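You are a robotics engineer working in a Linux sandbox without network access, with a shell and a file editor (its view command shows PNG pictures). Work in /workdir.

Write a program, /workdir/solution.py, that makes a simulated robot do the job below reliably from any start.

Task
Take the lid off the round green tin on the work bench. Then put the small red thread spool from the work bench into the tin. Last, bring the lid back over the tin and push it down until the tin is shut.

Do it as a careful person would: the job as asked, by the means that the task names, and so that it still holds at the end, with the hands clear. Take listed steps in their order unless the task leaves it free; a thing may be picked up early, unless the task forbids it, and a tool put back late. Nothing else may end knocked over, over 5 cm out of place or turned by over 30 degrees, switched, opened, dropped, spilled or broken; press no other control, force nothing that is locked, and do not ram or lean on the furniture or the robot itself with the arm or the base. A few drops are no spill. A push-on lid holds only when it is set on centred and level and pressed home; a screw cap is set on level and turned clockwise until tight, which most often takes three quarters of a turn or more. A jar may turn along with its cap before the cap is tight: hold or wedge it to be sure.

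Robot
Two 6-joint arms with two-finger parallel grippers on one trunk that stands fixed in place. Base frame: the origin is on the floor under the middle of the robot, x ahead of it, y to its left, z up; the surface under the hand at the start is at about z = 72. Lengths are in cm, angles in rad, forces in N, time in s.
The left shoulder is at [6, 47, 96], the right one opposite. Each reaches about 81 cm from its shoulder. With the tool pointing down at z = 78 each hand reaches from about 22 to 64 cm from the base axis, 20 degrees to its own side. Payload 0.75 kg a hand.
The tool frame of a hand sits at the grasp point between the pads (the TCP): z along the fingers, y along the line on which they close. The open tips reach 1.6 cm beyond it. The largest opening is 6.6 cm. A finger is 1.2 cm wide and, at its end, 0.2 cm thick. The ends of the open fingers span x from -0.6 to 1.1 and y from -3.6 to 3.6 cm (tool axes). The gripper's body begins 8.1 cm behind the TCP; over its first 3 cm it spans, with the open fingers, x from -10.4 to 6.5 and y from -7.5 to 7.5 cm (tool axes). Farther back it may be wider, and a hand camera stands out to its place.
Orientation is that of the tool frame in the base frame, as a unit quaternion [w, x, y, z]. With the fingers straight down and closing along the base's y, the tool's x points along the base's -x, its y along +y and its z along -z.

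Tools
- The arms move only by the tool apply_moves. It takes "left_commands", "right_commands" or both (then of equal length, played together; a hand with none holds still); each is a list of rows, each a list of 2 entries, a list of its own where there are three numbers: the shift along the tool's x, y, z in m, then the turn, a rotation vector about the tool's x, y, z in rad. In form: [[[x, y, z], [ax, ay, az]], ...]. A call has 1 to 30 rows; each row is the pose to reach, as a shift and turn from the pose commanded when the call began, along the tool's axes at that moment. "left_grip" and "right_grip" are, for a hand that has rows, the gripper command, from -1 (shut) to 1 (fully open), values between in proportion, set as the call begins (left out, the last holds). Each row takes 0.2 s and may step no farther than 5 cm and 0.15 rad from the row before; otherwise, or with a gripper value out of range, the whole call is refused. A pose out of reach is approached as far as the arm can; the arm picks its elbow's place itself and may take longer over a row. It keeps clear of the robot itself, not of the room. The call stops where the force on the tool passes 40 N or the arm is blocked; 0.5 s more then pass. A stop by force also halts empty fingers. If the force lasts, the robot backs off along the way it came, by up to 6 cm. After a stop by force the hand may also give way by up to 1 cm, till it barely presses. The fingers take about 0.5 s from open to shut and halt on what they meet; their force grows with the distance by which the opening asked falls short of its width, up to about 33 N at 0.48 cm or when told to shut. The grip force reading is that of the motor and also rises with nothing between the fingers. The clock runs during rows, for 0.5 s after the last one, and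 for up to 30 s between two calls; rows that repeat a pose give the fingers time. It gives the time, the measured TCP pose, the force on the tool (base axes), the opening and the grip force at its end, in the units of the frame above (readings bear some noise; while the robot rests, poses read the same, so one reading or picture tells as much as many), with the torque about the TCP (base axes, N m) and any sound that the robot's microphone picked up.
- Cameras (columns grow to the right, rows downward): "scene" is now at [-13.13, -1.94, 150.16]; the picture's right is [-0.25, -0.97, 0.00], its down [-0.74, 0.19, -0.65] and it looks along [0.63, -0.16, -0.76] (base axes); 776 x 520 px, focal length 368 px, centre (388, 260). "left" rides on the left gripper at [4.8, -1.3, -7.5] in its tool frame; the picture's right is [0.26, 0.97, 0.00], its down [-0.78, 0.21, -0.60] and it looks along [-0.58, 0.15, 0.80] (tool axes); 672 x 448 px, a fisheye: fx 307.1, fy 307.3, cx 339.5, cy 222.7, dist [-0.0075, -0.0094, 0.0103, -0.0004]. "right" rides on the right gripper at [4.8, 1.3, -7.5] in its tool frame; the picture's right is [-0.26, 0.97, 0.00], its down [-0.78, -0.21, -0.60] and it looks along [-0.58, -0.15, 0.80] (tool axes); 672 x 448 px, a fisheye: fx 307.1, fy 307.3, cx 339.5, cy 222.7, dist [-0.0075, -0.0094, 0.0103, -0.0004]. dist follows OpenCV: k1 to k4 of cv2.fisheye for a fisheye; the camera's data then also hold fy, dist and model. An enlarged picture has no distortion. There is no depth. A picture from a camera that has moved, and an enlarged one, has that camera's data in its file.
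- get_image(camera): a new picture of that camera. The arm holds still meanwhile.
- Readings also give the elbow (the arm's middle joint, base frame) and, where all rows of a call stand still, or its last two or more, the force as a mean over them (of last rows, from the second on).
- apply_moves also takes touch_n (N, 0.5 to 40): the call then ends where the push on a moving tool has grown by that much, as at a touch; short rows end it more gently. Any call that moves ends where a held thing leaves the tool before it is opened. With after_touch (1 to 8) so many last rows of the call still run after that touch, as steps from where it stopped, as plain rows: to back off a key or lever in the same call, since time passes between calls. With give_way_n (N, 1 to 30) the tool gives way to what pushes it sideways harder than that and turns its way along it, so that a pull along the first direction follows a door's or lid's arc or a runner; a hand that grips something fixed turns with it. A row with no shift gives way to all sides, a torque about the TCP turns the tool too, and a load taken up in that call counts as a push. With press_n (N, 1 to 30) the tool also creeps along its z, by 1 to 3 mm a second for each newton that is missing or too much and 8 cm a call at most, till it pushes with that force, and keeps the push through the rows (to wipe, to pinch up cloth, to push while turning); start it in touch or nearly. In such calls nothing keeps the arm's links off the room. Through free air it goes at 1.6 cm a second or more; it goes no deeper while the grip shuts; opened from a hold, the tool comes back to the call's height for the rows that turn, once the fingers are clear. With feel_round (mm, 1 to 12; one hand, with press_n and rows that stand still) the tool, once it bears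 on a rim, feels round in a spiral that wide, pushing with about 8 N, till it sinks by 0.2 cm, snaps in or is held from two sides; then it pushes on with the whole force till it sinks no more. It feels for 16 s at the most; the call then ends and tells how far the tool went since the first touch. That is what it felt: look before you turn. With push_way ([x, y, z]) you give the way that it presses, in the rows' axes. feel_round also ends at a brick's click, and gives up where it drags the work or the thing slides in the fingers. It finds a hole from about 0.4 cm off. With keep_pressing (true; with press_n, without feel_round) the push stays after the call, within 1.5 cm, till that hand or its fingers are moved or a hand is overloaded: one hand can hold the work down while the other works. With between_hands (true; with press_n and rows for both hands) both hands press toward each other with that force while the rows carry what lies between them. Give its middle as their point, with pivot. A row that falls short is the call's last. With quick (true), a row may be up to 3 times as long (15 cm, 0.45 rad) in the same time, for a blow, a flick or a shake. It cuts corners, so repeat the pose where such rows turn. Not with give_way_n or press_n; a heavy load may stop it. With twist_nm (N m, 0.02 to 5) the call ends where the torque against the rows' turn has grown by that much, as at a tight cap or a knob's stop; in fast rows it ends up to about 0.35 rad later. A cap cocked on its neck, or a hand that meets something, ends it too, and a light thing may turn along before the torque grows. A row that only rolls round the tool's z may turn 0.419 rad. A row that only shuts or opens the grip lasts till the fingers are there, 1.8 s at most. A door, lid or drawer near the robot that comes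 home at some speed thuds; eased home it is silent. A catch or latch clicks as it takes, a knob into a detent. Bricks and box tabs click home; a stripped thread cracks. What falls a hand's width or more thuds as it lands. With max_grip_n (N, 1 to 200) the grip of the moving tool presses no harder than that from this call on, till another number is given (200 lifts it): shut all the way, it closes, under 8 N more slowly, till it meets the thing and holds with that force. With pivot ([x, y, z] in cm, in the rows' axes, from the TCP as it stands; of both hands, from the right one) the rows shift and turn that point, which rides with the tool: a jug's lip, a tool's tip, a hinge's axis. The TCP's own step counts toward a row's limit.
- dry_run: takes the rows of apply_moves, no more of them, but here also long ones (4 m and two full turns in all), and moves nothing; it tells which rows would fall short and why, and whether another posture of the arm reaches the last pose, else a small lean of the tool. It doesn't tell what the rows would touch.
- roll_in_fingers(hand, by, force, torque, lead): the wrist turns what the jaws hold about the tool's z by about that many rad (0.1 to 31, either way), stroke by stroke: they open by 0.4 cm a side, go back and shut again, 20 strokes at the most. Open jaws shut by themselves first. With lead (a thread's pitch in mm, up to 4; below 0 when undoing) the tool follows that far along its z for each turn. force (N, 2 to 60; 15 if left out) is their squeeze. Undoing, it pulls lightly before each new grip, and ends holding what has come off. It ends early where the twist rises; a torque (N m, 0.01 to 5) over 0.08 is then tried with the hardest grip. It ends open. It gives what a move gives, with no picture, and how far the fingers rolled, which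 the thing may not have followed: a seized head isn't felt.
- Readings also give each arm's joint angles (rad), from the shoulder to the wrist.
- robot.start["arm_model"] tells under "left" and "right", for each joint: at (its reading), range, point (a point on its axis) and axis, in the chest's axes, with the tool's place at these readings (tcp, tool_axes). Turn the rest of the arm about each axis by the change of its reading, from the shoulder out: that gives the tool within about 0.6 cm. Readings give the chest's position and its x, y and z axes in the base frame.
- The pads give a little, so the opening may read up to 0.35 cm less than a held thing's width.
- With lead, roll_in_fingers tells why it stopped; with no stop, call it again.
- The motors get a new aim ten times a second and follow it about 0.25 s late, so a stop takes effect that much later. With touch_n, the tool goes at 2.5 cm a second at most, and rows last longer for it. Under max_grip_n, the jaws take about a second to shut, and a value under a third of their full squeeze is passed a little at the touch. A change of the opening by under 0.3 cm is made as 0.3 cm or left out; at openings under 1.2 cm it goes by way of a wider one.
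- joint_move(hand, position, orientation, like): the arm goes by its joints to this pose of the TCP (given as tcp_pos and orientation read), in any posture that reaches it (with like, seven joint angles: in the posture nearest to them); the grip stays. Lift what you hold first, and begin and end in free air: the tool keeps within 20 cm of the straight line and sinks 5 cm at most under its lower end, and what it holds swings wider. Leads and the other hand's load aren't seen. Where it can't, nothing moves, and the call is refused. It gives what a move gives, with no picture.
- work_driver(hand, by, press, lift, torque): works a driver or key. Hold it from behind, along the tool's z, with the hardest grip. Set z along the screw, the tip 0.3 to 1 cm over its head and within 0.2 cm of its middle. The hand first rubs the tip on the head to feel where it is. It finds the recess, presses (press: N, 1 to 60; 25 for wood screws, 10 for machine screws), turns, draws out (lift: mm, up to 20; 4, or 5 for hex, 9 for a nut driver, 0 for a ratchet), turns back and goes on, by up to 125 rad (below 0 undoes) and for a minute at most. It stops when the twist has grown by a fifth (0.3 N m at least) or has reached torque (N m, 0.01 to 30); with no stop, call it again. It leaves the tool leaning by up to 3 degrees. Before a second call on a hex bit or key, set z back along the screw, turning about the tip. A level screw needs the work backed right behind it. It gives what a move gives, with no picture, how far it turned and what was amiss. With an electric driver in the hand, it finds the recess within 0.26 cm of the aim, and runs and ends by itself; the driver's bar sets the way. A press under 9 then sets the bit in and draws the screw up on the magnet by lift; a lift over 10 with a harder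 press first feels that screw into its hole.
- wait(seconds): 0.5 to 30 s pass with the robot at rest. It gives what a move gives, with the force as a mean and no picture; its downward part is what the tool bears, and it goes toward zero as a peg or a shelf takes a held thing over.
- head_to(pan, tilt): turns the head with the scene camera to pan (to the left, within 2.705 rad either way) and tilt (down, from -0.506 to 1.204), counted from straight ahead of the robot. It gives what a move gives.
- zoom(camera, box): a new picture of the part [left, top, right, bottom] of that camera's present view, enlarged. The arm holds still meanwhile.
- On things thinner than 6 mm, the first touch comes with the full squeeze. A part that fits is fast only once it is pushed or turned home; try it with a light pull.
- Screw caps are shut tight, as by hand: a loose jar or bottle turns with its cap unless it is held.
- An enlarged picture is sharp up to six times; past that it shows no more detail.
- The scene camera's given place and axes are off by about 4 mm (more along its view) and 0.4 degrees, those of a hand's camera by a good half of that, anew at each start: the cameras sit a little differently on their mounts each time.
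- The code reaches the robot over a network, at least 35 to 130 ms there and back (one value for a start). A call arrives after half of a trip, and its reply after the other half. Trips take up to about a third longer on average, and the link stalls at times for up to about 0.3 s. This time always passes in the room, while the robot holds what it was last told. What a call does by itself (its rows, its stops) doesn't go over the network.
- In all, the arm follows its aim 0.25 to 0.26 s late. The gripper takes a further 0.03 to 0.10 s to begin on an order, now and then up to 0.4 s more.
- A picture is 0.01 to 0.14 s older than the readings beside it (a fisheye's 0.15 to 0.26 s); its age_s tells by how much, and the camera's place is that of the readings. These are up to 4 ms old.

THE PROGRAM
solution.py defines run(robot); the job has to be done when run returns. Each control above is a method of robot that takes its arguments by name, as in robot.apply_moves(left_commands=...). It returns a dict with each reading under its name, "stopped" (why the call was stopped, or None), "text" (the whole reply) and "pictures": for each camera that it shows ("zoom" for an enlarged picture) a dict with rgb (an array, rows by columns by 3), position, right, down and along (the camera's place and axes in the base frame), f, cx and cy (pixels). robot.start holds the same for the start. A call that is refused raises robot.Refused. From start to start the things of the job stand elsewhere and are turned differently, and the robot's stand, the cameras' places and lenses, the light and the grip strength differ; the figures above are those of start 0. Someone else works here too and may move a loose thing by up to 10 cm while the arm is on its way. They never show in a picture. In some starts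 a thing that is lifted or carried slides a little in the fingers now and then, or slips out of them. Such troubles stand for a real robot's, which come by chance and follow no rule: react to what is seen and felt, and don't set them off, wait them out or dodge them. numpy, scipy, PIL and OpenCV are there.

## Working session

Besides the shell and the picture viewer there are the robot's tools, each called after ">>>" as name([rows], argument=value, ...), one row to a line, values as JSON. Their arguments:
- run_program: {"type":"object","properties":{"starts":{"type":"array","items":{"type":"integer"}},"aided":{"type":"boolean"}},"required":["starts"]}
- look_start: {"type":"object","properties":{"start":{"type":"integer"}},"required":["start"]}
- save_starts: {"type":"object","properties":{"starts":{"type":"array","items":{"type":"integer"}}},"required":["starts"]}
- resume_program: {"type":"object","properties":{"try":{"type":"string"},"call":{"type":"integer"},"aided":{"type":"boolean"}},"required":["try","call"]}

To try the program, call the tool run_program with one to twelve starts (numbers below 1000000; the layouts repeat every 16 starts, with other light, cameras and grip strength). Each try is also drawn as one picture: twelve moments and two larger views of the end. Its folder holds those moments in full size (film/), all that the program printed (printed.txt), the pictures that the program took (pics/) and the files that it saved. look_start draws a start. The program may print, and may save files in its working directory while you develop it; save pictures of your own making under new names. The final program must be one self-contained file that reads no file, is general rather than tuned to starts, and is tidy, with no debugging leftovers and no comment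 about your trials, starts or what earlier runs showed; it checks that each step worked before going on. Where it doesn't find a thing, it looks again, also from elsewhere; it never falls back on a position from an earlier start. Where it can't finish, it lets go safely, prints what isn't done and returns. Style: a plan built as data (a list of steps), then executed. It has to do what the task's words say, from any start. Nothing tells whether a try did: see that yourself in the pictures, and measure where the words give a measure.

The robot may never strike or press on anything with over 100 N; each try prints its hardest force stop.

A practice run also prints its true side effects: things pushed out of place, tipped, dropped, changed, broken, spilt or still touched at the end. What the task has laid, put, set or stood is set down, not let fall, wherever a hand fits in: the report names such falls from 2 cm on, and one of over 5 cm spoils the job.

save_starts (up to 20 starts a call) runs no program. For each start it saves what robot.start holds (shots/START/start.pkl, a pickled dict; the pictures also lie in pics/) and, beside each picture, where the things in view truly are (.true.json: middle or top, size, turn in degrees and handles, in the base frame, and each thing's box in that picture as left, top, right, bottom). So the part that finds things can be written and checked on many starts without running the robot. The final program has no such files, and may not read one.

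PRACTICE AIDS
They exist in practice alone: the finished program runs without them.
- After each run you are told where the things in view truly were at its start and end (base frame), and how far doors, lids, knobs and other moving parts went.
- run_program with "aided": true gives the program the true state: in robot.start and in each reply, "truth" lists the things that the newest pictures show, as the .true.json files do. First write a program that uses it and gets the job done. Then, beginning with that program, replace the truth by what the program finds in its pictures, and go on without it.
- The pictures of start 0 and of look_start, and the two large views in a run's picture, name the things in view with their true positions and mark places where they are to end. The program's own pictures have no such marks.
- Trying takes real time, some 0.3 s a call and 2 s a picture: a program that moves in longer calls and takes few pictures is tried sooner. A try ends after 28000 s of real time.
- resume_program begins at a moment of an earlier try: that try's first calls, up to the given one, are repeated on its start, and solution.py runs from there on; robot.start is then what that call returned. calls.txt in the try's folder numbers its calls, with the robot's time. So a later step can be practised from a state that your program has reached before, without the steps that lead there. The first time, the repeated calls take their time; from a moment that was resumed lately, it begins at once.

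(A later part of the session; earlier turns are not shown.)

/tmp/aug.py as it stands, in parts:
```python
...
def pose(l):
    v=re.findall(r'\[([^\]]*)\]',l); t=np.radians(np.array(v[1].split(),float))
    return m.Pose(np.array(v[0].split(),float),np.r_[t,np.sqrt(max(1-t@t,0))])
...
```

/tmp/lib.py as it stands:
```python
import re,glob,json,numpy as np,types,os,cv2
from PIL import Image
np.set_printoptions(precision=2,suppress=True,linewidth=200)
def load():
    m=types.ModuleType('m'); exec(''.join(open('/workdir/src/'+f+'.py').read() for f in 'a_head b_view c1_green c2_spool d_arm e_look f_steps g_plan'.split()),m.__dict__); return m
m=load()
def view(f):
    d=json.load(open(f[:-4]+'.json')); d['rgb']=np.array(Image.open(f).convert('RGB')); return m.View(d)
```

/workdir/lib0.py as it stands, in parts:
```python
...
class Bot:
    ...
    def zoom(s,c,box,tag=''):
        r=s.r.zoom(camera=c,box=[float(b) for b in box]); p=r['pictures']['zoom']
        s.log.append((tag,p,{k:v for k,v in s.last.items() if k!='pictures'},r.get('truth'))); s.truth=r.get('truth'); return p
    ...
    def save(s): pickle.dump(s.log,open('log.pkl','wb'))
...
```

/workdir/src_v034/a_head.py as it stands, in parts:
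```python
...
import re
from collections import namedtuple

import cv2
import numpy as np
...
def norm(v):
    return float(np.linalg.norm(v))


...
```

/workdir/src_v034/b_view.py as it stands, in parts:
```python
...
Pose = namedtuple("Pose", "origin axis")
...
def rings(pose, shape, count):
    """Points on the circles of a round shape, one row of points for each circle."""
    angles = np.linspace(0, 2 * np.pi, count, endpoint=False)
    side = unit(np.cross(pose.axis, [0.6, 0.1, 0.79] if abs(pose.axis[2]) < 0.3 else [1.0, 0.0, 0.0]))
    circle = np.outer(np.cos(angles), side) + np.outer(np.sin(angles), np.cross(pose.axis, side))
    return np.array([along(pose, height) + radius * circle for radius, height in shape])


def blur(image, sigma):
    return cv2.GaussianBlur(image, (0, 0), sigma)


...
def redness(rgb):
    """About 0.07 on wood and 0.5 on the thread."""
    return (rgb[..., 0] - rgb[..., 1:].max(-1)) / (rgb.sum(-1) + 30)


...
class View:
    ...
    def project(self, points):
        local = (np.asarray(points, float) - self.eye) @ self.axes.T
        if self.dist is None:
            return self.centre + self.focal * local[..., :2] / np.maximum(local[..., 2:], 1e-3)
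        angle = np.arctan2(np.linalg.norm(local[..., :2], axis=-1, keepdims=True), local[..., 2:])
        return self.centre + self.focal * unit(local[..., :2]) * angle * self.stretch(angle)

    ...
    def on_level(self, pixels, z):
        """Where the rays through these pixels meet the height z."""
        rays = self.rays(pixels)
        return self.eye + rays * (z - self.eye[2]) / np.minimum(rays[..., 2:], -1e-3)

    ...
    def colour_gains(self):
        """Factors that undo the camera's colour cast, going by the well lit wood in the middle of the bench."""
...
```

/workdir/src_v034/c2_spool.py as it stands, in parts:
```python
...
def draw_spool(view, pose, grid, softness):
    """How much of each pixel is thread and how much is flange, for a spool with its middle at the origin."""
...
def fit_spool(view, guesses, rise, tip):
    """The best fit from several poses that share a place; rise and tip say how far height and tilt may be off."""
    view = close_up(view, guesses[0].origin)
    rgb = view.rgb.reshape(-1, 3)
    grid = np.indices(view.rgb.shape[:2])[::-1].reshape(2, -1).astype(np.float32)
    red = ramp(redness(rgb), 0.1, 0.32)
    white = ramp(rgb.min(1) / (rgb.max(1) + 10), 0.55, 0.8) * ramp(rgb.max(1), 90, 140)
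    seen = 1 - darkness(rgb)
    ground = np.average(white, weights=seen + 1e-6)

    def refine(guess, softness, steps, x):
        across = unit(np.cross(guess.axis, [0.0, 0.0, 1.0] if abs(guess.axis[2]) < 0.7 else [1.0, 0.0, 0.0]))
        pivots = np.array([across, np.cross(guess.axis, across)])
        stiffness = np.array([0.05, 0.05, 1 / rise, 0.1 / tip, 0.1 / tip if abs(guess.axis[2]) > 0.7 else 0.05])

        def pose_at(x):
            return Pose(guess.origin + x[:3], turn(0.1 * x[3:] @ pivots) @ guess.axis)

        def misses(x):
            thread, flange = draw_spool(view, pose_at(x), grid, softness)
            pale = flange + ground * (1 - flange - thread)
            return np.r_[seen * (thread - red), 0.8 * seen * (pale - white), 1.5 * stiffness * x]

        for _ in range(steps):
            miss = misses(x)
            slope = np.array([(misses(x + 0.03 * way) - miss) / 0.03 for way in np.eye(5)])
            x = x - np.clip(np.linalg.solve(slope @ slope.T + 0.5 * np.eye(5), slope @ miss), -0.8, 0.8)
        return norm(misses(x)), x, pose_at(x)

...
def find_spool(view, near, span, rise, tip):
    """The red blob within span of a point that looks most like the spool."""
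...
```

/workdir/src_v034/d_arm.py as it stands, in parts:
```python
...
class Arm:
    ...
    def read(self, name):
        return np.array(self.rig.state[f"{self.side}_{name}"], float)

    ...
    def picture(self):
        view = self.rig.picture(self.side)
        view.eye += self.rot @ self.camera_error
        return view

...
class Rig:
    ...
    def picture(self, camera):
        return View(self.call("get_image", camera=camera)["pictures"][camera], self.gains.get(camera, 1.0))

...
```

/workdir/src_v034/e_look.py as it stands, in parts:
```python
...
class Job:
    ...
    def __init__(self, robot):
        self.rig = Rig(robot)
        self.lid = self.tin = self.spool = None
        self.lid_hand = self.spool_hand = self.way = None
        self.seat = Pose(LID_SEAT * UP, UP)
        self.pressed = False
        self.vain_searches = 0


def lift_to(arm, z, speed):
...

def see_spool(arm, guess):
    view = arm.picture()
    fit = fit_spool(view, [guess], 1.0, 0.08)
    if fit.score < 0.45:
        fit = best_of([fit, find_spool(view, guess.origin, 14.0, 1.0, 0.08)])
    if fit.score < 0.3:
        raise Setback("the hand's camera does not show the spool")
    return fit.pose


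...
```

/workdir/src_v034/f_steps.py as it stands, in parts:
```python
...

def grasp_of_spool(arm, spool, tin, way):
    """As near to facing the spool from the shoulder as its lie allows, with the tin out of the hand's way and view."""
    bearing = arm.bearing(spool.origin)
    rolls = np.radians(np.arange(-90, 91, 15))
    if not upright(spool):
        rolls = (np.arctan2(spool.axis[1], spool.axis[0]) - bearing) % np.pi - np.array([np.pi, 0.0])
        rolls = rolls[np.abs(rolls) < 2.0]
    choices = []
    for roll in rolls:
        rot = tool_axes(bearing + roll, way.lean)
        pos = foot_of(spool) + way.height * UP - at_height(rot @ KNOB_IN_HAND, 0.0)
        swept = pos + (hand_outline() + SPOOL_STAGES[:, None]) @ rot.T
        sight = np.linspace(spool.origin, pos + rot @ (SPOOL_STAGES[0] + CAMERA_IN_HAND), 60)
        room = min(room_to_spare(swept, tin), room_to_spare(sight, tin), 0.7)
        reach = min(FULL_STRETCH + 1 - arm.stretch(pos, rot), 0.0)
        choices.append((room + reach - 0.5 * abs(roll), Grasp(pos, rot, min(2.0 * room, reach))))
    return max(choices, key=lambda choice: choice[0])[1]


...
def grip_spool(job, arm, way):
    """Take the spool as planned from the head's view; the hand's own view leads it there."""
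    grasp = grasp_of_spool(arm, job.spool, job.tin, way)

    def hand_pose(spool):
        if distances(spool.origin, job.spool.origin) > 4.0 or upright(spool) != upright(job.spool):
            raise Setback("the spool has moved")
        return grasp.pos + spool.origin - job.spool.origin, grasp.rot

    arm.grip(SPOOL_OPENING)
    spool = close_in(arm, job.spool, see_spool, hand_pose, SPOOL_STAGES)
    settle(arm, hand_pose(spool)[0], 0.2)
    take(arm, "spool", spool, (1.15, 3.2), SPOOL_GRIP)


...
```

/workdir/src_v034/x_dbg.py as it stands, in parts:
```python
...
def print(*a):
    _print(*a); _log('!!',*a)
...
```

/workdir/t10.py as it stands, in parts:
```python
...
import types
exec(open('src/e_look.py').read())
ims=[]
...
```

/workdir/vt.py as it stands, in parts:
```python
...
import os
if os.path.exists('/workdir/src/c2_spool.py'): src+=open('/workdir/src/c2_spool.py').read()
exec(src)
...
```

View /tmp/m.png

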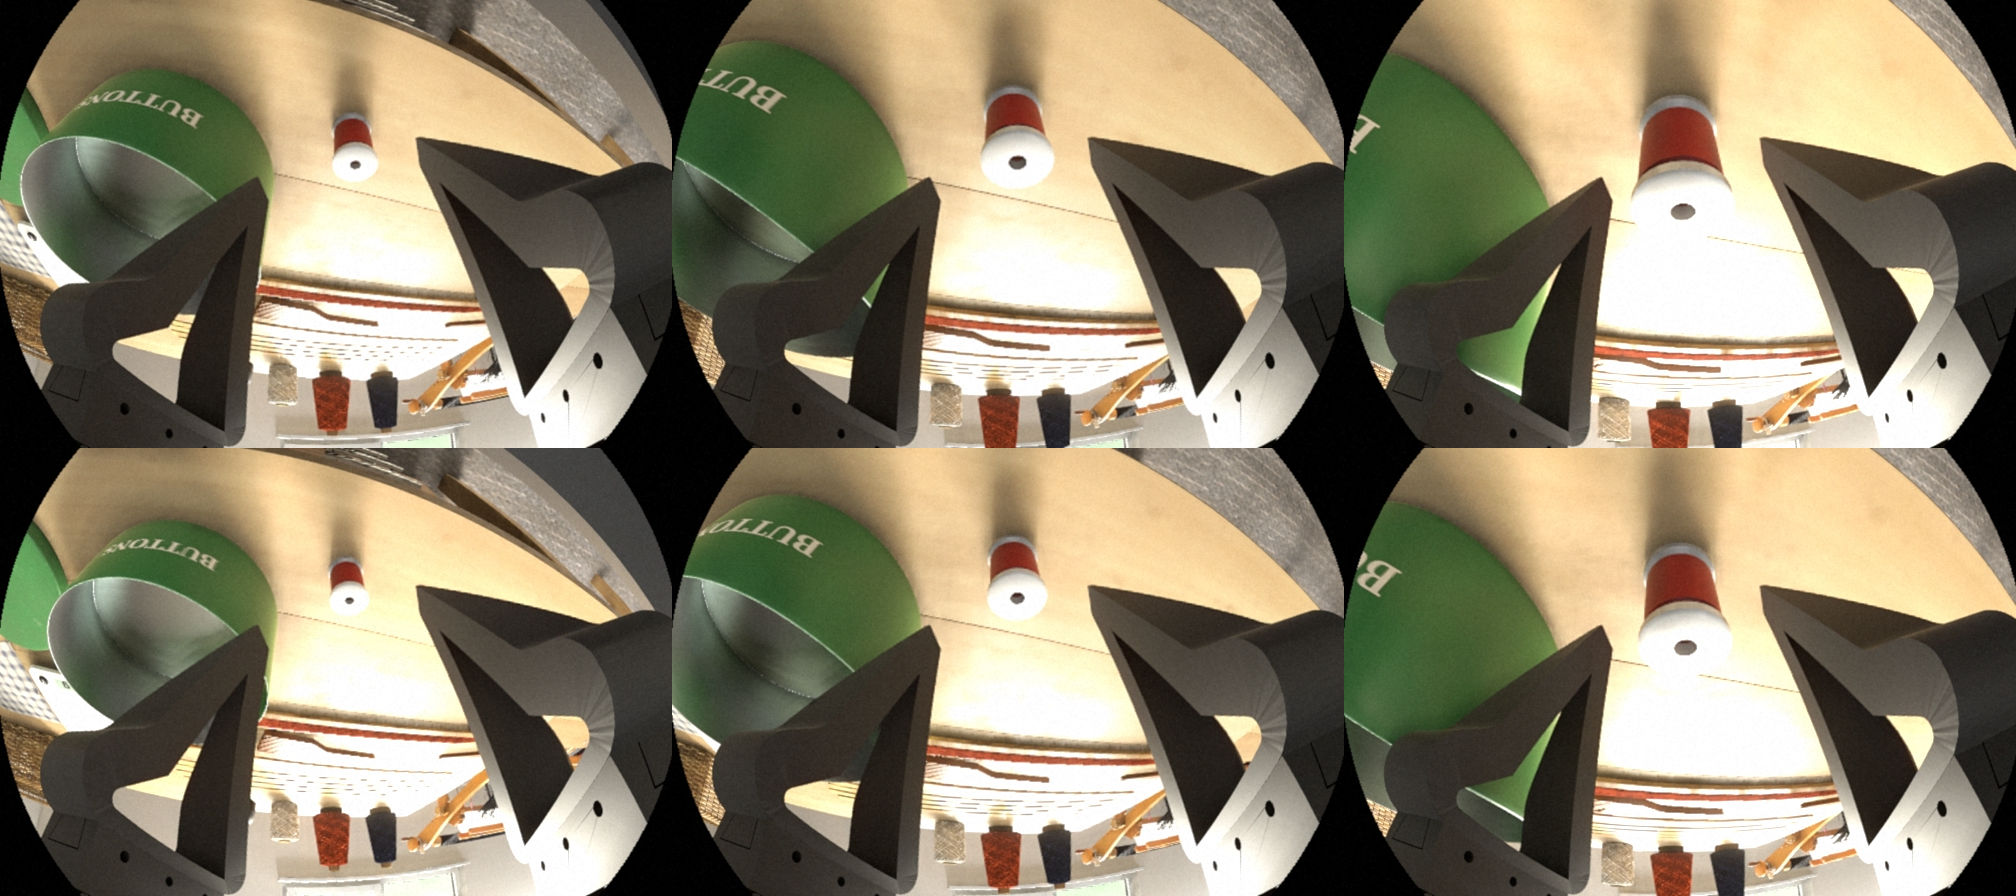

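```bash
cd /workdir/runs/034_start310 && cat > /tmp/t310.py <<'E'
exec(open('/tmp/lib.py').read())
g=view('pics/000_right.png').colour_gains(); print(g)
ims=[]
for f in ['074','076','078','082','084','086']:
    v=view(f'pics/{f}_right.png'); v.rgb=(v.rgb*g).astype(np.float32)
    fit=m.fit_spool(v,[m.Pose(np.array([30.8,6.1,74.1]),m.UP)],1.0,0.08)
    fit2=m.fit_spool(v,[fit.pose],1.0,0.08)
    print(f,fit,fit2.pose.origin,fit2.score)
    im=np.clip(v.rgb,0,255).astype(np.uint8).copy()
    for r in v.project(m.rings(fit2.pose,[(1.4,-2.15),(1.4,-1.65),(1.4,1.65),(1.4,2.15)],40)):
        cv2.polylines(im,[r.round().astype(np.int32)],True,(0,0,255),1)
    ims.append(cv2.resize(im[50:300,220:460],None,fx=2,fy=2))
Image.fromarray(np.vstack([np.hstack(ims[:3]),np.hstack(ims[3:])])).save('/tmp/m.png')
E
python3 /tmp/t310.py
```

```text
[1.03 1.   0.95]
074 Fit(pose=Pose(origin=array([31.16,  5.76, 73.86]), axis=array([-0.01, -0.02,  1.  ])), score=0.732290506362915) [31.18  5.77 73.83] 0.7345865964889526
076 Fit(pose=Pose(origin=array([31.07,  5.73, 74.34]), axis=array([-0.02, -0.02,  1.  ])), score=0.6998711228370667) [31.05  5.72 74.37] 0.7018260955810547
078 Fit(pose=Pose(origin=array([29.96,  5.35, 76.63]), axis=array([-0.17, -0.05,  0.98])), score=0.6059108376502991) [29.36  5.21 77.94] 0.4290013313293457
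082 Fit(pose=Pose(origin=array([31.  ,  5.57, 73.8 ]), axis=array([-0.01, -0.01,  1.  ])), score=0.7222537398338318) [31.04  5.59 73.72] 0.7280371189117432
084 Fit(pose=Pose(origin=array([31.02,  5.66, 74.19]), axis=array([-0.02, -0.02,  1.  ])), score=0.6920400261878967) [31.01  5.65 74.23] 0.6963251829147339
086 Fit(pose=Pose(origin=array([30.13,  5.32, 76.34]), axis=array([-0.14, -0.05,  0.99])), score=0.6348419785499573) [29.09  4.94 78.54] 0.44265884160995483
```

View /tmp/m.png

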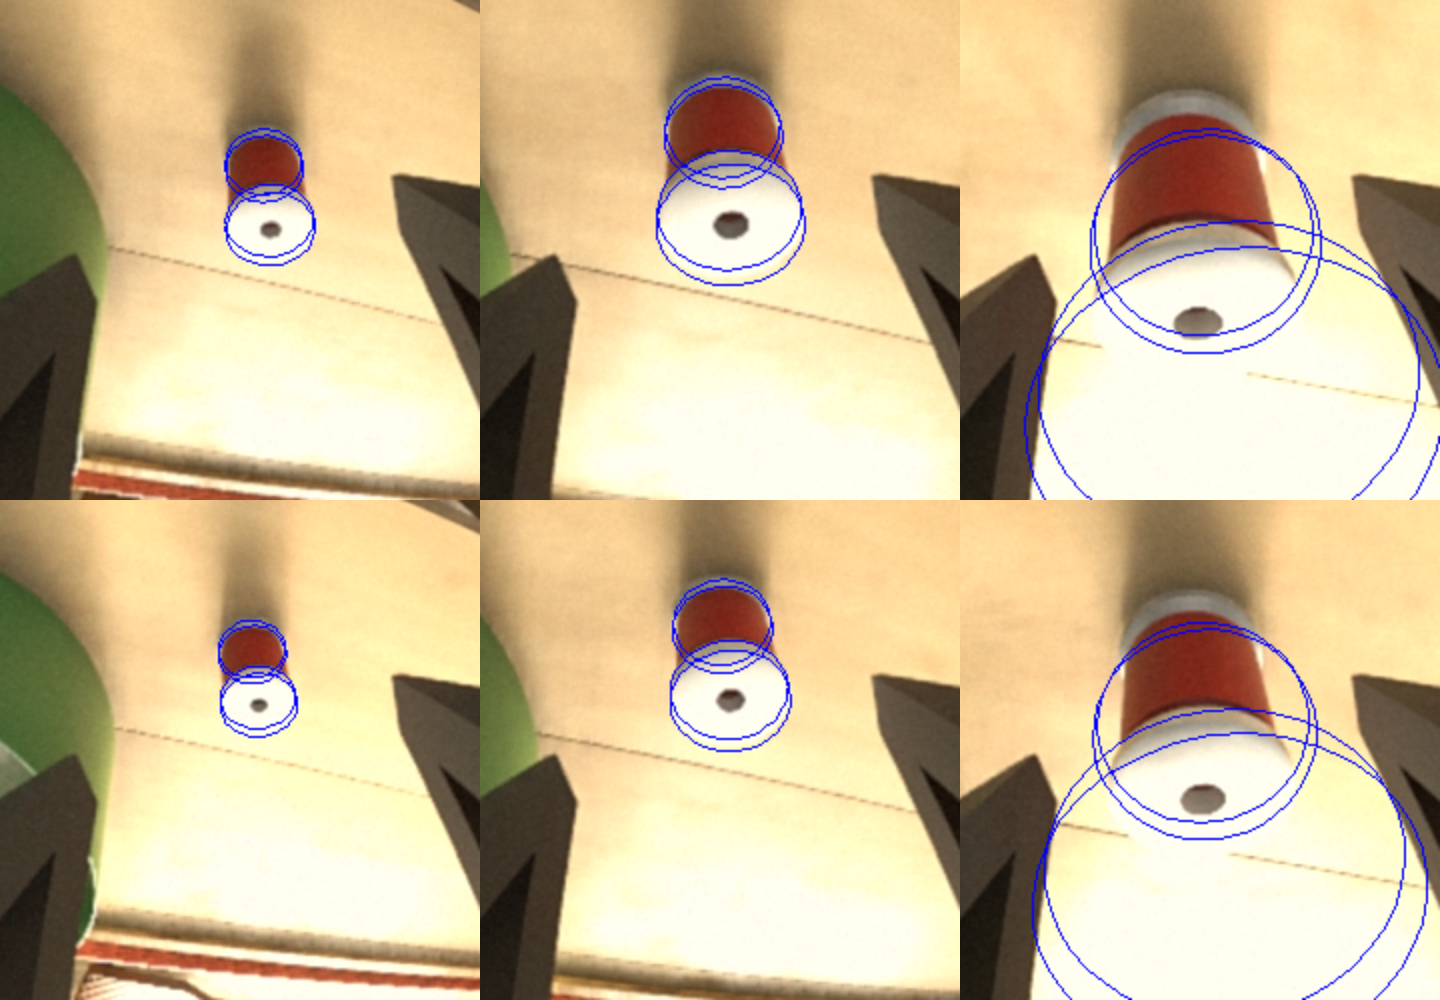

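```bash
cd /workdir && nproc && cat /tmp/aug.py | head -40; cat > /tmp/collect.py <<'E'
exec(open('/tmp/lib.py').read())
import pickle
from multiprocessing import Pool
def work(d):
    fs=sorted(glob.glob(d+'/pics/*.png')); seqs=[];cur=[]
    for f in fs:
        ok=False
        if f.endswith(('left.png','right.png')) and '000_' not in os.path.basename(f):
            v=view(f)
            if v.dist is not None and v.eye[2]<99:
                r=m.redness(m.blur(v.rgb,1))[30:260,250:430]
                ok=(r>0.28).sum()>150
        if ok: cur.append(f)
        else:
            if len(cur)>=3: seqs.append(cur)
            cur=[]
    return seqs
ds=[d for d in sorted(glob.glob('/workdir/runs/0*')) if int(os.path.basename(d)[:3])>=18]
with Pool(4) as p: out=sum(p.map(work,ds),[])
print(len(ds),len(out),np.bincount([len(s) for s in out]))
pickle.dump(out,open('/tmp/seqs.pkl','wb'))
E
time python3 /tmp/collect.py
```

```text
2
import sys;sys.path.insert(0,'/tmp')
from lib import *
from multiprocessing import Pool
AUG={'none':lambda x,r:x,'dark':lambda x,r:x*0.75,'bright':lambda x,r:np.minimum(x*1.22,255),
 'blur':lambda x,r:m.blur(x,1.1),'noise':lambda x,r:np.clip(x+r.normal(0,6,x.shape),0,255),
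 'pale':lambda x,r:0.8*x+0.2*x.mean(-1,keepdims=True),'vivid':lambda x,r:np.clip(1.2*x-0.2*x.mean(-1,keepdims=True),0,255),
 'warm':lambda x,r:np.minimum(x*[1.08,1,0.92],255),'cool':lambda x,r:np.minimum(x*[0.93,1,1.08],255)}
def pic(f,aug,rng):
    d=json.load(open(f[:-4]+'.json')); d['rgb']=AUG[aug](np.array(Image.open(f).convert('RGB')).astype(np.float32),rng); return d
def pose(l):
    v=re.findall(r'\[([^\]]*)\]',l); t=np.radians(np.array(v[1].split(),float))
    return m.Pose(np.array(v[0].split(),float),np.r_[t,np.sqrt(max(1-t@t,0))])
def do(a):
    d,aug=a; rng=np.random.default_rng(1); out=[]
    G={cam:m.View(pic(f'{d}/pics/000_{cam}.png',aug,rng)).colour_gains() for cam in ('scene','left','right')}
    rig=types.SimpleNamespace(balanced=lambda c,p:m.View(p,G[c]))
    L=open(d+'/dbg.txt').read().split('\n')
    fs=sorted(f for f in glob.glob(d+'/pics/*.png') if f.endswith(('left.png','right.png')) and '000_' not in f)
    groups=[];prev=False
    for l in L:
        h=' hand ' in l and l.startswith('  *')
        if h and not prev: groups.append([])
        if h: groups[-1].append(l)
        prev=h
    def rec(kind,f,fit,ref): out.append((kind,aug,f[14:].replace('/pics/',':'),round(fit.score,2),9 if fit.pose is None else round(m.norm(fit.pose.origin-ref.origin),2)))
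    for g,f in list(zip(groups,fs))[:24]:
        l=max(g,key=lambda l:float(l.split()[3]))
        if float(l.split()[3])<0.45: continue
        ref=pose(l); V=rig.balanced(f.split('_')[-1][:-4],pic(f,aug,rng))
        guess=m.Pose(ref.origin+rng.normal(0,0.3,3),m.unit(ref.axis+rng.normal(0,0.015,3)))
        if 'lid' in l:
            k=m.along(guess,3.15); rec('hand lid',f,m.best_of([m.fit_lid(V,guess,5),m.find_lid(V,k,k[2]+np.array([-.9,0,.9]),m.tilted_axes(guess.axis,.15,.07))]),ref)
        elif 'spool' in l: rec('hand spool',f,m.fit_spool(V,[guess],1.0,0.08),ref)
        else: rec('hand tin',f,m.fit_tin(V,m.fit_tin(V,m.Pose(guess.origin,m.UP),3,True,2.0).pose,5,True),ref)
    zs=sorted(glob.glob(d+'/pics/*zoom.png'))
    first=lambda key:pose(next(l for l in L if key in l and 'None' not in l))
    V=rig.balanced('scene',pic(zs[0],aug,rng)); lid=m.lid_anywhere(V); rec('head lid',zs[0],lid,first('find_lid scene'))
    T=first('find_tin scene'); rec('head tin',zs[0],m.find_tin(V,m.BENCH_MIDDLE,45.,first('find_lid scene')),T)
    if any('find_spool scene' in l for l in L): rec('head spool',zs[0],m.find_spool(V,m.BENCH_MIDDLE,55.,.02,.01),first('find_spool scene'))
    V=rig.balanced('scene',pic(zs[2],aug,rng)); rec('close tin',zs[2],m.fit_tin(V,T,2,False,1.5),T)multiprocessing.pool.RemoteTraceback: 
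"""
Traceback (most recent call last):
  File "/tmp/collect.py", line 9, in work
    v=view(f)
  File "<string>", line 8, in view
FileNotFoundError: [Errno 2] No such file or directory: '/workdir/runs/020_start60/pics/103_right.json'
"""

The above exception was the direct cause of the following exception:

Traceback (most recent call last):
  File "/tmp/collect.py", line 19, in <module>
    with Pool(4) as p: out=sum(p.map(work,ds),[])
                               ~~~~~^^^^^^^^^
FileNotFoundError: [Errno 2] No such file or directory: '/workdir/runs/020_start60/pics/103_right.json'

real	0m27.755s
user	0m53.179s
sys	0m0.883s
```

```bash
cd /workdir && sed -i "s/and '000_' not in os.path.basename(f):/and '000_' not in os.path.basename(f) and os.path.exists(f[:-4]+'.json'):/; s/Pool(4)/Pool(2)/" /tmp/collect.py && time python3 /tmp/collect.py
```

```text
123 160 [  0   0   0 151   1   0   0   0   0   8]
real	0m28.900s
user	0m53.232s
sys	0m0.502s
```

```bash
cd /workdir && python3 - <<'E'
p='src/c2_spool.py'; s=open(p).read()
s=s.replace("""    ground = np.average(white, weights=seen + 1e-6)

""","""
    def ground_round(pose):
        \"\"\"How white the bench itself is next to the spool: glare can make it as white as a flange.\"\"\"
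        bare = seen * (sum(draw_spool(view, pose, grid, 2.0)) < 0.1) + 1e-4
        sums = blur(np.column_stack([bare * white, bare]).reshape(*view.size, 2), 7.0).reshape(-1, 2)
        return sums[:, 0] / sums[:, 1]

""")
s=s.replace("""        for _ in range(steps):
            miss = misses(x)
""","""        for _ in range(steps):
            ground = ground_round(pose_at(x))
            miss = misses(x)
""")
open(p,'w').write(s)
E
cat > /tmp/cmp.py <<'E'
exec(open('/tmp/lib.py').read())
import pickle,sys
from multiprocessing import Pool
cv2.setNumThreads(1)
def loadd(d):
    m=types.ModuleType('m'); exec(''.join(open(f'/workdir/{d}/'+f+'.py').read() for f in 'a_head b_view c1_green c2_spool d_arm e_look f_steps g_plan'.split()),m.__dict__); return m
M=loadd(sys.argv[1])
seqs=pickle.load(open('/tmp/seqs.pkl','rb'))
def work(s):
    out=[]
    cam=s[0].split('_')[-1][:-4]; g=view(os.path.dirname(s[0])+f'/000_{cam}.png').colour_gains()
    for gain in (1.0,1.25,1.5,0.75):
        rng=np.random.default_rng(0); pose=None; row=[]
        for f in s[:3]:
            v=view(f); v.rgb=(np.minimum(v.rgb*gain,255)*g).astype(np.float32)
            if pose is None: fit=M.find_spool(v,v.on_level([340,140],74),8.0,1.0,0.08)
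            else: fit=M.fit_spool(v,[pose],1.0,0.08)
            pose=fit.pose
            row.append(np.r_[pose.origin,pose.axis[2],fit.score] if pose is not None else np.full(5,np.nan))
        out.append(row)
    return out
with Pool(2) as p: R=np.array(p.map(work,seqs))
np.save(f'/tmp/cmp_{sys.argv[2]}.npy',R)
E
cat > /tmp/cmps.py <<'E'
import numpy as np,sys,pickle
np.set_printoptions(precision=2,suppress=True,linewidth=200)
seqs=pickle.load(open('/tmp/seqs.pkl','rb'))
B=np.load('/tmp/cmp_old.npy'); ok=(B[:,0,0,4]>0.5)&(B[:,0,1,4]>0.5)
print(ok.sum())
for n in sys.argv[1:]:
    R=np.load(f'/tmp/cmp_{n}.npy')[ok]; print(n)
    P=lambda x:np.nanpercentile(x,[50,90,99,100])
    for a,g in enumerate((1,1.25,1.5,.75)):
        r=R[:,a]
        print(' ',g,'nan',np.isnan(r[:,:,0]).sum(),'d21',P(np.linalg.norm(r[:,1,:3]-r[:,0,:3],axis=1)),'d32',P(np.linalg.norm(r[:,2,:3]-r[:,1,:3],axis=1)),'dz32',np.nanmedian(r[:,2,2]-r[:,1,2]).round(2),'aug3',P(np.linalg.norm(r[:,2,:3]-R[:,0,2,:3],axis=1)),'score',np.nanpercentile(r[:,:,4],[0,2,50]))
E
export OMP_NUM_THREADS=1 OPENBLAS_NUM_THREADS=1; time python3 /tmp/cmp.py src_v034 old; time python3 /tmp/cmp.py src new; python3 /tmp/cmps.py old new
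```

```text
159
old
  1 nan 0 d21 [0.37 0.57 0.71 0.96] d32 [0.23 0.37 2.58 2.72] dz32 -0.01 aug3 [0. 0. 0. 0.] score [0.51 0.57 0.74]
  1.25 nan 0 d21 [0.35 0.58 0.79 0.81] d32 [0.25 0.47 1.71 2.03] dz32 -0.02 aug3 [0.07 0.35 3.23 3.8 ] score [0.49 0.62 0.74]
  1.5 nan 0 d21 [0.37 0.74 1.07 1.1 ] d32 [0.3  0.97 2.16 2.56] dz32 0.08 aug3 [0.22 1.47 4.32 4.46] score [0.49 0.61 0.74]
  0.75 nan 0 d21 [0.37 0.56 0.79 0.95] d32 [0.24 0.49 2.61 2.76] dz32 0.0 aug3 [0.08 0.17 0.53 0.62] score [0.24 0.54 0.74]
new
  1 nan 0 d21 [0.34 0.52 0.69 0.73] d32 [0.24 0.39 0.81 0.83] dz32 -0.05 aug3 [0. 0. 0. 0.] score [0.49 0.62 0.74]
  1.25 nan 0 d21 [0.34 0.55 0.9  0.95] d32 [0.24 0.39 0.56 1.96] dz32 -0.06 aug3 [0.05 0.16 0.39 0.51] score [0.48 0.62 0.74]
  1.5 nan 0 d21 [0.36 0.65 0.96 1.19] d32 [0.28 0.46 0.95 2.7 ] dz32 -0.0 aug3 [0.14 0.69 1.14 1.19] score [0.47 0.62 0.74]
  0.75 nan 0 d21 [0.34 0.56 0.73 0.79] d32 [0.25 0.46 0.88 0.97] dz32 -0.05 aug3 [0.09 0.19 0.52 0.6 ] score [0.24 0.54 0.74]
real	0m50.149s
user	1m33.666s
sys	0m5.023s

real	0m57.292s
user	1m45.646s
sys	0m6.698s
```

```bash
cd /workdir && cat > /tmp/out.py <<'E'
exec(open('/tmp/lib.py').read())
import pickle,sys
seqs=pickle.load(open('/tmp/seqs.pkl','rb'))
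R=np.load(f'/tmp/cmp_{sys.argv[1]}.npy')
d=np.nan_to_num(np.linalg.norm(R[:,:,2,:3]-R[:,:,1,:3],axis=-1))
order=np.argsort(-d.max(1))[:8]; ims=[]
for i in order:
    a=d[i].argmax(); gain=(1,1.25,1.5,.75)[a]
    print(seqs[i][2],gain,d[i],R[i,a].ravel())
    v=view(seqs[i][2]); im=np.clip(v.rgb*gain,0,255).astype(np.uint8).copy()
    for r in v.project(m.rings(m.Pose(R[i,a,2,:3],m.UP),[(1.4,-2.15),(1.4,2.15)],40)):
        cv2.polylines(im,[r.round().astype(np.int32)],True,(0,0,255),1)
    ims.append(cv2.resize(im[30:280,220:460],None,fx=1.4,fy=1.4))
Image.fromarray(np.vstack([np.hstack(ims[:4]),np.hstack(ims[4:])])).save('/tmp/m.png')
E
python3 /tmp/out.py new
```

```text
/workdir/runs/024_start69/pics/083_left.png 1.5 [0.8  1.96 2.7  0.97] [34.24  7.39 71.69 -0.06  0.65 34.3   7.89 70.95 -0.11  0.7  33.96  8.99 73.39 -0.08  0.8 ]
/workdir/runs/025_start80/pics/066_left.png 1.25 [0.29 1.7  0.27 0.29] [51.46 30.23 72.89 -0.03  0.39 51.61 30.   72.47 -0.24  0.47 50.49 29.77 73.72 -0.46  0.29]
/workdir/runs/031_start95/pics/066_left.png 1.5 [0.26 0.11 0.99 0.3 ] [32.5  10.51 73.03  1.    0.74 32.49 10.31 72.35  1.    0.74 32.19 10.53 73.27  1.    0.78]
/workdir/runs/034_start307/pics/052_left.png 1.5 [0.27 0.25 0.92 0.27] [46.12 14.91 73.41  1.    0.76 45.9  15.61 73.68  1.    0.74 45.63 16.01 74.46  1.    0.75]
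/workdir/runs/034_start310/pics/078_right.png 0.75 [0.83 0.2  0.21 0.9 ] [31.33  5.86 73.5   1.    0.73 31.29  5.85 73.8   1.    0.72 31.77  6.02 73.06  1.    0.79]
/workdir/runs/034_start310/pics/210_right.png 0.75 [0.82 0.27 0.24 0.87] [31.32  5.79 73.4   1.    0.73 31.26  5.81 73.76  1.    0.73 31.75  6.06 73.1   1.    0.79]
/workdir/runs/023_start68/pics/078_left.png 0.75 [0.34 0.38 0.27 0.8 ] [41.45  9.64 73.35  1.    0.78 41.4   9.51 73.58  1.    0.78 41.57  9.06 72.95  1.    0.24]
/workdir/runs/028_start104/pics/122_right.png 1.5 [0.32 0.33 0.76 0.31] [33.99 -0.87 73.99  1.    0.72 33.69 -0.47 74.4   1.    0.65 33.36 -0.11 74.98  1.    0.7 ]
```

View /tmp/m.png

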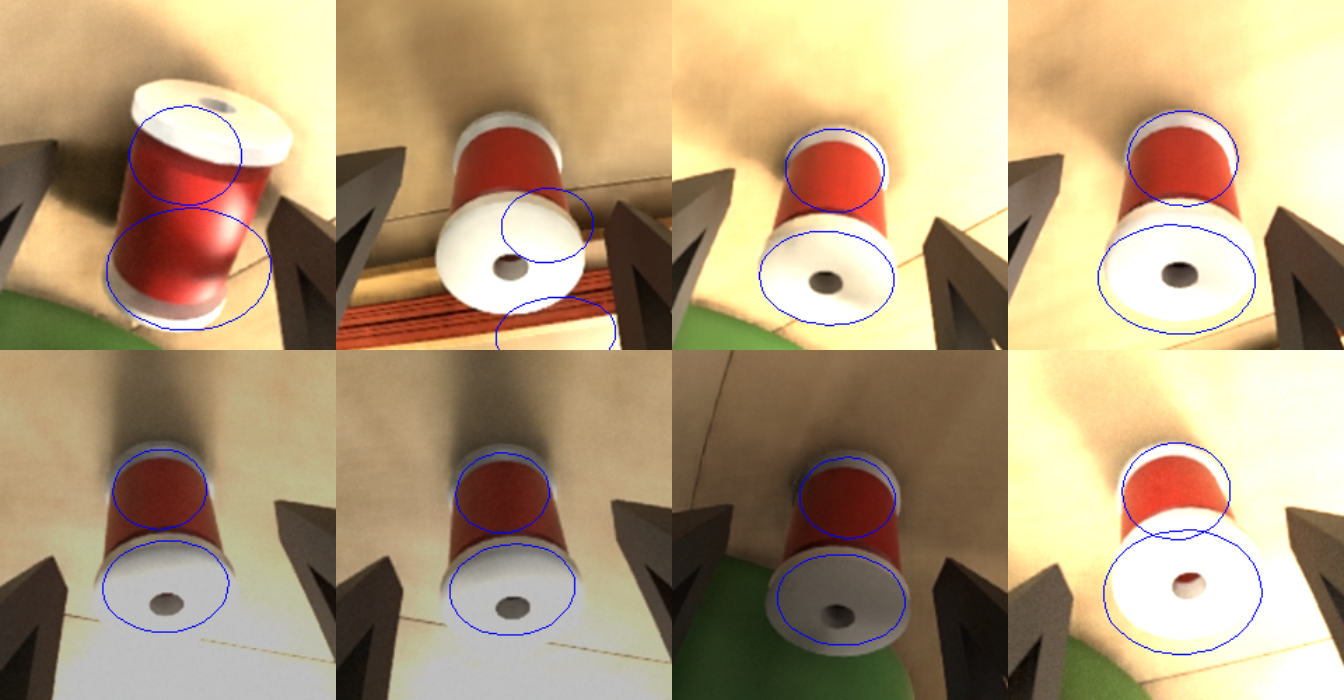

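```bash
cd /workdir && sed 's/else: fit=M.fit_spool(v,\[pose\],1.0,0.08)/else: fit=M.fit_spool(v,[pose],(M.norm(v.eye-pose.origin)\/21)**2,0.08)/' /tmp/cmp.py > /tmp/cmp2.py && export OMP_NUM_THREADS=1 OPENBLAS_NUM_THREADS=1; python3 /tmp/cmp2.py src new2; python3 /tmp/cmps.py new new2; python3 - <<'E'
exec(open('/tmp/lib.py').read())
import pickle
seqs=pickle.load(open('/tmp/seqs.pkl','rb'));R=np.load('/tmp/cmp_new2.npy')
print(np.nanmedian([[m.norm(np.array(json.load(open(s[k][:-4]+'.json'))['position'])-R[i,0,k,:3]) for k in range(3)] for i,s in enumerate(seqs)],0))
for n in ('old','new','new2'):
    R=np.load(f'/tmp/cmp_{n}.npy'); up=R[:,0,2,3]>0.9
    print(n,np.percentile(R[up,0,:,2],[1,10,50,90,99],axis=0).T)
E
```

```text
159
new
  1 nan 0 d21 [0.34 0.52 0.69 0.73] d32 [0.24 0.39 0.81 0.83] dz32 -0.05 aug3 [0. 0. 0. 0.] score [0.49 0.62 0.74]
  1.25 nan 0 d21 [0.34 0.55 0.9  0.95] d32 [0.24 0.39 0.56 1.96] dz32 -0.06 aug3 [0.05 0.16 0.39 0.51] score [0.48 0.62 0.74]
  1.5 nan 0 d21 [0.36 0.65 0.96 1.19] d32 [0.28 0.46 0.95 2.7 ] dz32 -0.0 aug3 [0.14 0.69 1.14 1.19] score [0.47 0.62 0.74]
  0.75 nan 0 d21 [0.34 0.56 0.73 0.79] d32 [0.25 0.46 0.88 0.97] dz32 -0.05 aug3 [0.09 0.19 0.52 0.6 ] score [0.24 0.54 0.74]
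new2
  1 nan 0 d21 [0.32 0.52 0.64 0.69] d32 [0.21 0.32 0.45 0.55] dz32 -0.02 aug3 [0. 0. 0. 0.] score [0.48 0.62 0.74]
  1.25 nan 0 d21 [0.31 0.51 0.74 0.8 ] d32 [0.22 0.32 0.51 1.02] dz32 -0.03 aug3 [0.07 0.16 0.49 0.63] score [0.46 0.62 0.74]
  1.5 nan 0 d21 [0.33 0.57 0.79 0.82] d32 [0.22 0.34 0.5  1.25] dz32 -0.01 aug3 [0.14 0.6  0.92 0.99] score [0.46 0.62 0.74]
  0.75 nan 0 d21 [0.33 0.53 0.69 0.71] d32 [0.21 0.32 0.45 0.61] dz32 -0.02 aug3 [0.09 0.15 0.21 0.23] score [0.26 0.54 0.74]
[21.31 13.93  9.84]
old [[73.08 73.4  73.75 74.11 74.3 ]
 [73.1  73.43 73.85 74.34 74.78]
 [73.08 73.42 73.84 74.39 76.94]]
new [[73.16 73.41 73.79 74.2  74.44]
 [73.13 73.46 73.85 74.25 74.54]
 [72.94 73.33 73.77 74.24 74.44]]
new2 [[73.16 73.41 73.79 74.2  74.44]
 [73.18 73.45 73.85 74.24 74.51]
 [73.11 73.4  73.79 74.2  74.45]]
```

```bash
cd /workdir && python3 - <<'E'
p='src/e_look.py'; s=open(p).read()
s=s.replace("""def see_spool(arm, guess):
    view = arm.picture()
    fit = fit_spool(view, [guess], 1.0, 0.08)
""","""def see_spool(arm, guess):
    \"\"\"The spool in the hand's own picture. The nearer the hand has come, the better its height is known already.\"\"\"
    view = arm.picture()
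    fit = fit_spool(view, [guess], (norm(guess.origin - view.eye) / 21.0) ** 2, 0.08)
""")
open(p,'w').write(s)
E
cat > /tmp/cmph.py <<'E'
exec(open('/tmp/lib.py').read())
import pickle,sys
from multiprocessing import Pool
cv2.setNumThreads(1)
def loadd(d):
    m=types.ModuleType('m'); exec(''.join(open(f'/workdir/{d}/'+f+'.py').read() for f in 'a_head b_view c1_green c2_spool d_arm e_look f_steps g_plan'.split()),m.__dict__); return m
A,B=loadd('src_v034'),loadd('src')
def work(d):
    g=view(d+'/pics/000_scene.png').colour_gains(); out=[]
    for f in sorted(glob.glob(d+'/pics/*zoom.png'))[:28:2]:
        if not os.path.exists(f[:-4]+'.json'): continue
        v=view(f); v.rgb=(v.rgb*g).astype(np.float32)
        a,b=[M.find_spool(v,M.BENCH_MIDDLE,55.,.02,.01) for M in (A,B)]
        out.append((f,a.score,b.score,np.nan if a.pose is None or b.pose is None else m.norm(a.pose.origin-b.pose.origin)))
    return out
ds=sorted(glob.glob('/workdir/runs/03[0-4]*'))
with Pool(2) as p: R=sum(p.map(work,ds),[])
X=np.array([r[1:] for r in R]); print(len(X)); good=X[:,0]>0.48
print('found',good.sum(),np.percentile(X[good,0],[0,5,50]),np.percentile(X[good,1],[0,5,50]),np.nanpercentile(X[good,2],[50,99,100]))
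print('none',(~good).sum(),np.percentile(X[~good,0],[50,95,100]),np.percentile(X[~good,1],[50,95,100]))
for r in R:
    if abs(r[1]-r[2])>0.1 and max(r[1:3])>0.35: print(r)
E
export OMP_NUM_THREADS=1 OPENBLAS_NUM_THREADS=1; time python3 /tmp/cmph.py; cd runs/034_start308; ls pics | grep -v json | tr '\n' ' '
```

```text
417
found 262 [0.49 0.61 0.71] [0.47 0.62 0.71] [0.   0.03 0.81]
none 155 [0.   0.41 0.47] [0.   0.41 0.47]
('/workdir/runs/033_start124/pics/021_zoom.png', 0.42661529779434204, 0.32281777262687683, 0.7355239394179686)
('/workdir/runs/033_start127/pics/076_zoom.png', 0.5740519165992737, 0.4737474322319031, 0.8142322965268282)
000_left.png 000_right.png 000_scene.png 005_scene.png 006_zoom.png 007_zoom.png 008_zoom.png 009_zoom.png 013_right.png 015_right.png 017_right.png 021_right.png 022_zoom.png 025_right.png 026_zoom.png 029_right.png 041_zoom.png 042_zoom.png 043_zoom.png 044_zoom.png 048_left.png 050_left.png 054_zoom.png 055_zoom.png 056_zoom.png 057_zoom.png 058_zoom.png 061_left.png 064_left.png 066_left.png 071_zoom.png 072_left.png 075_zoom.png 076_left.png 087_zoom.png 088_zoom.png 089_zoom.png 093_right.png 095_right.png 098_right.png 101_right.png 105_right.png 108_right.png 109_zoom.png 118_right.png 128_zoom.png 129_zoom.png 130_zoom.png 
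real	1m23.812s
user	2m34.814s
sys	0m0.389s
```

```bash
cd /workdir/runs && python3 -c "
from PIL import Image
fs=['034_start308/pics/044_zoom','034_start308/pics/048_left','034_start308/pics/050_left','034_start308/pics/056_zoom','033_start127/pics/076_zoom','033_start124/pics/021_zoom']
ims=[Image.open(f+'.png').convert('RGB').resize((672,448)) for f in fs]
w,h=ims[0].size
M=Image.new('RGB',(3*w,2*h))
for i,im in enumerate(ims): M.paste(im,((i%3)*w,(i//3)*h))
M.save('/tmp/m.png')"
```

```text
(no output)
```

View /tmp/m.png

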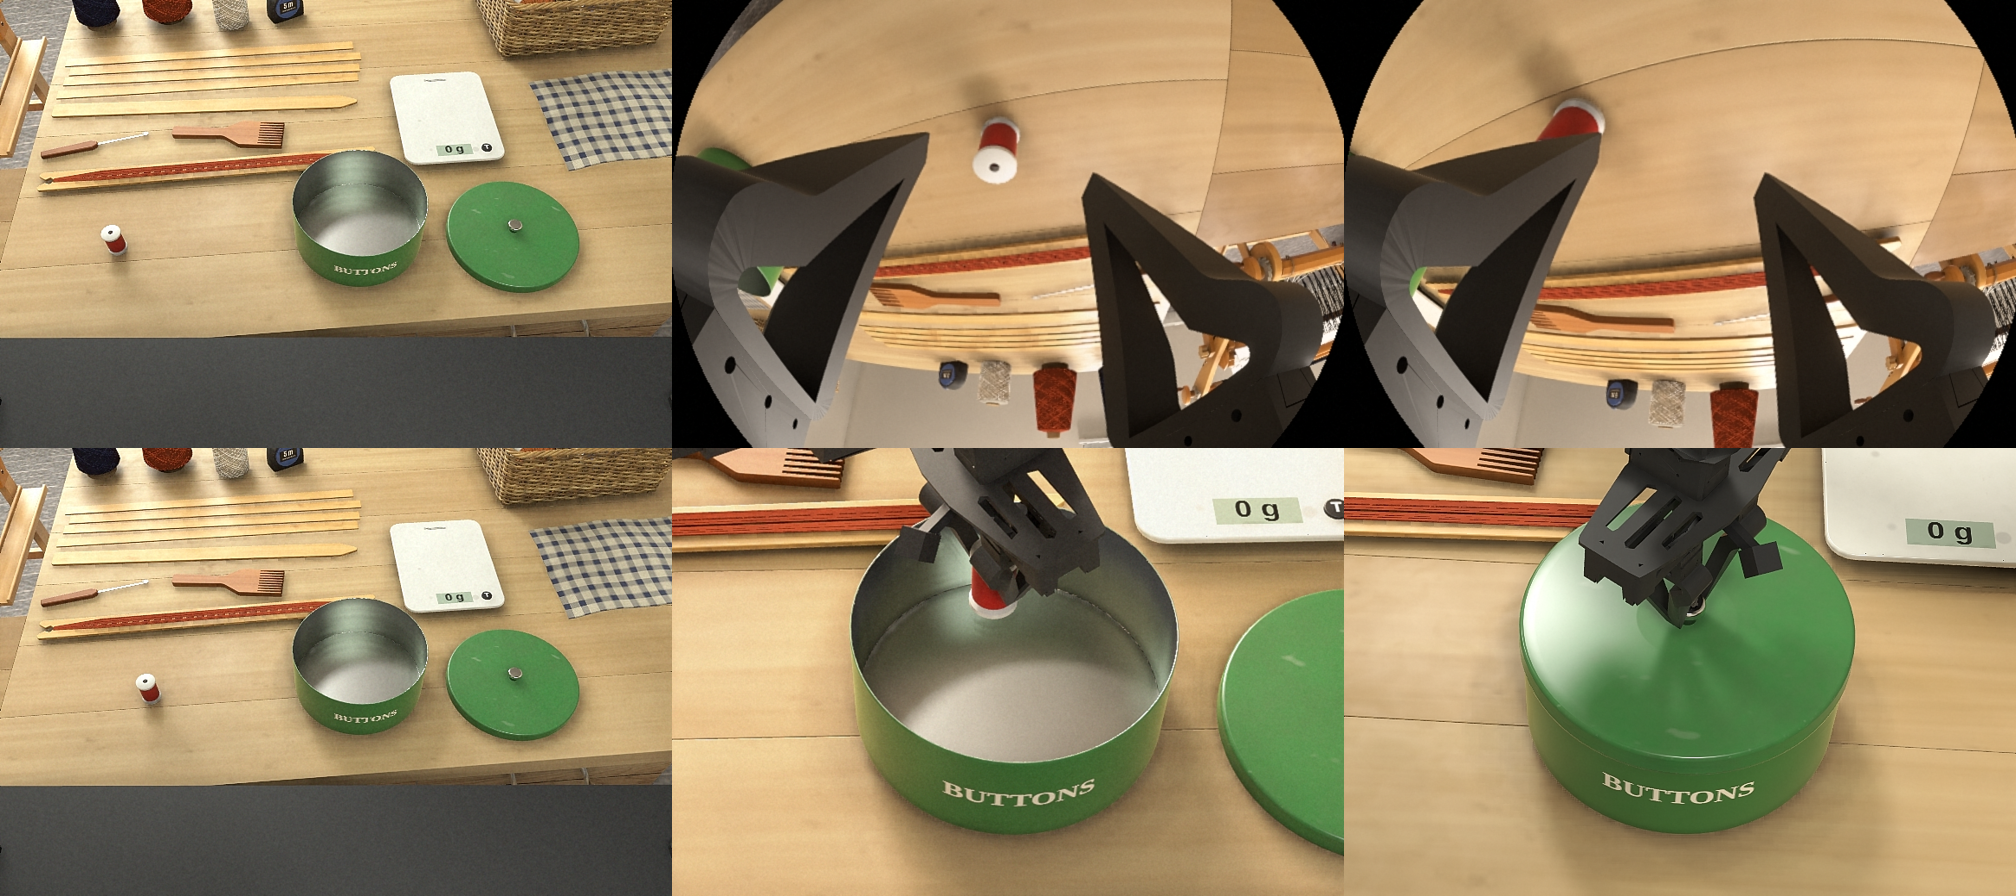

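```bash
cd /workdir && python3 - <<'E'
p='src/a_head.py'; s=open(p).read()
s=s.replace("from collections import namedtuple\n","from collections import namedtuple\nfrom itertools import cycle\n")
open(p,'w').write(s)
p='src/e_look.py'; s=open(p).read()
s=s.replace("""        self.vain_searches = 0
""","""        self.vain_searches = 0
        self.spool_rolls = cycle([0.0, 0.0, 0.0, 0.6, -0.6])  # later tries face the spool from other sides
""")
open(p,'w').write(s)
p='src/f_steps.py'; s=open(p).read()
s=s.replace('''def grasp_of_spool(arm, spool, tin, way):
    """As near to facing the spool from the shoulder as its lie allows, with the tin out of the hand's way and view."""
''','''def grasp_of_spool(arm, spool, tin, way, wish=0.0):
    """The grasp nearest to a wished roll that suits the spool's lie, with the tin out of the hand's way and view."""
''')
s=s.replace("room + reach - 0.5 * abs(roll), Grasp","room + reach - 0.5 * abs(roll - wish), Grasp")
s=s.replace("    grasp = grasp_of_spool(arm, job.spool, job.tin, way)\n","    grasp = grasp_of_spool(arm, job.spool, job.tin, way, next(job.spool_rolls))\n")
open(p,'w').write(s)
E
./build.sh x_dbg.py; diff -r src src_v034
```

```text
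1442 solution.py
diff -r src/a_head.py src_v034/a_head.py
7d6
< from itertools import cycle
diff -r src/c2_spool.py src_v034/c2_spool.py
39,44c39
< 
<     def ground_round(pose):
<         """How white the bench itself is next to the spool: glare can make it as white as a flange."""
<         bare = seen * (sum(draw_spool(view, pose, grid, 2.0)) < 0.1) + 1e-4
<         sums = blur(np.column_stack([bare * white, bare]).reshape(*view.size, 2), 7.0).reshape(-1, 2)
<         return sums[:, 0] / sums[:, 1]
---
>     ground = np.average(white, weights=seen + 1e-6)
60d54
<             ground = ground_round(pose_at(x))
diff -r src/e_look.py src_v034/e_look.py
19d18
<         self.spool_rolls = cycle([0.0, 0.0, 0.0, 0.6, -0.6])  # later tries face the spool from other sides
117d115
<     """The spool in the hand's own picture. The nearer the hand has come, the better its height is known already."""
119c117
<     fit = fit_spool(view, [guess], (norm(guess.origin - view.eye) / 21.0) ** 2, 0.08)
---
>     fit = fit_spool(view, [guess], 1.0, 0.08)
diff -r src/f_steps.py src_v034/f_steps.py
285,286c285,286
< def grasp_of_spool(arm, spool, tin, way, wish=0.0):
<     """The grasp nearest to a wished roll that suits the spool's lie, with the tin out of the hand's way and view."""
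---
> def grasp_of_spool(arm, spool, tin, way):
>     """As near to facing the spool from the shoulder as its lie allows, with the tin out of the hand's way and view."""
300c300
<         choices.append((room + reach - 0.5 * abs(roll - wish), Grasp(pos, rot, min(2.0 * room, reach))))
---
>         choices.append((room + reach - 0.5 * abs(roll), Grasp(pos, rot, min(2.0 * room, reach))))
322c322
<     grasp = grasp_of_spool(arm, job.spool, job.tin, way, next(job.spool_rolls))
---
>     grasp = grasp_of_spool(arm, job.spool, job.tin, way)
```

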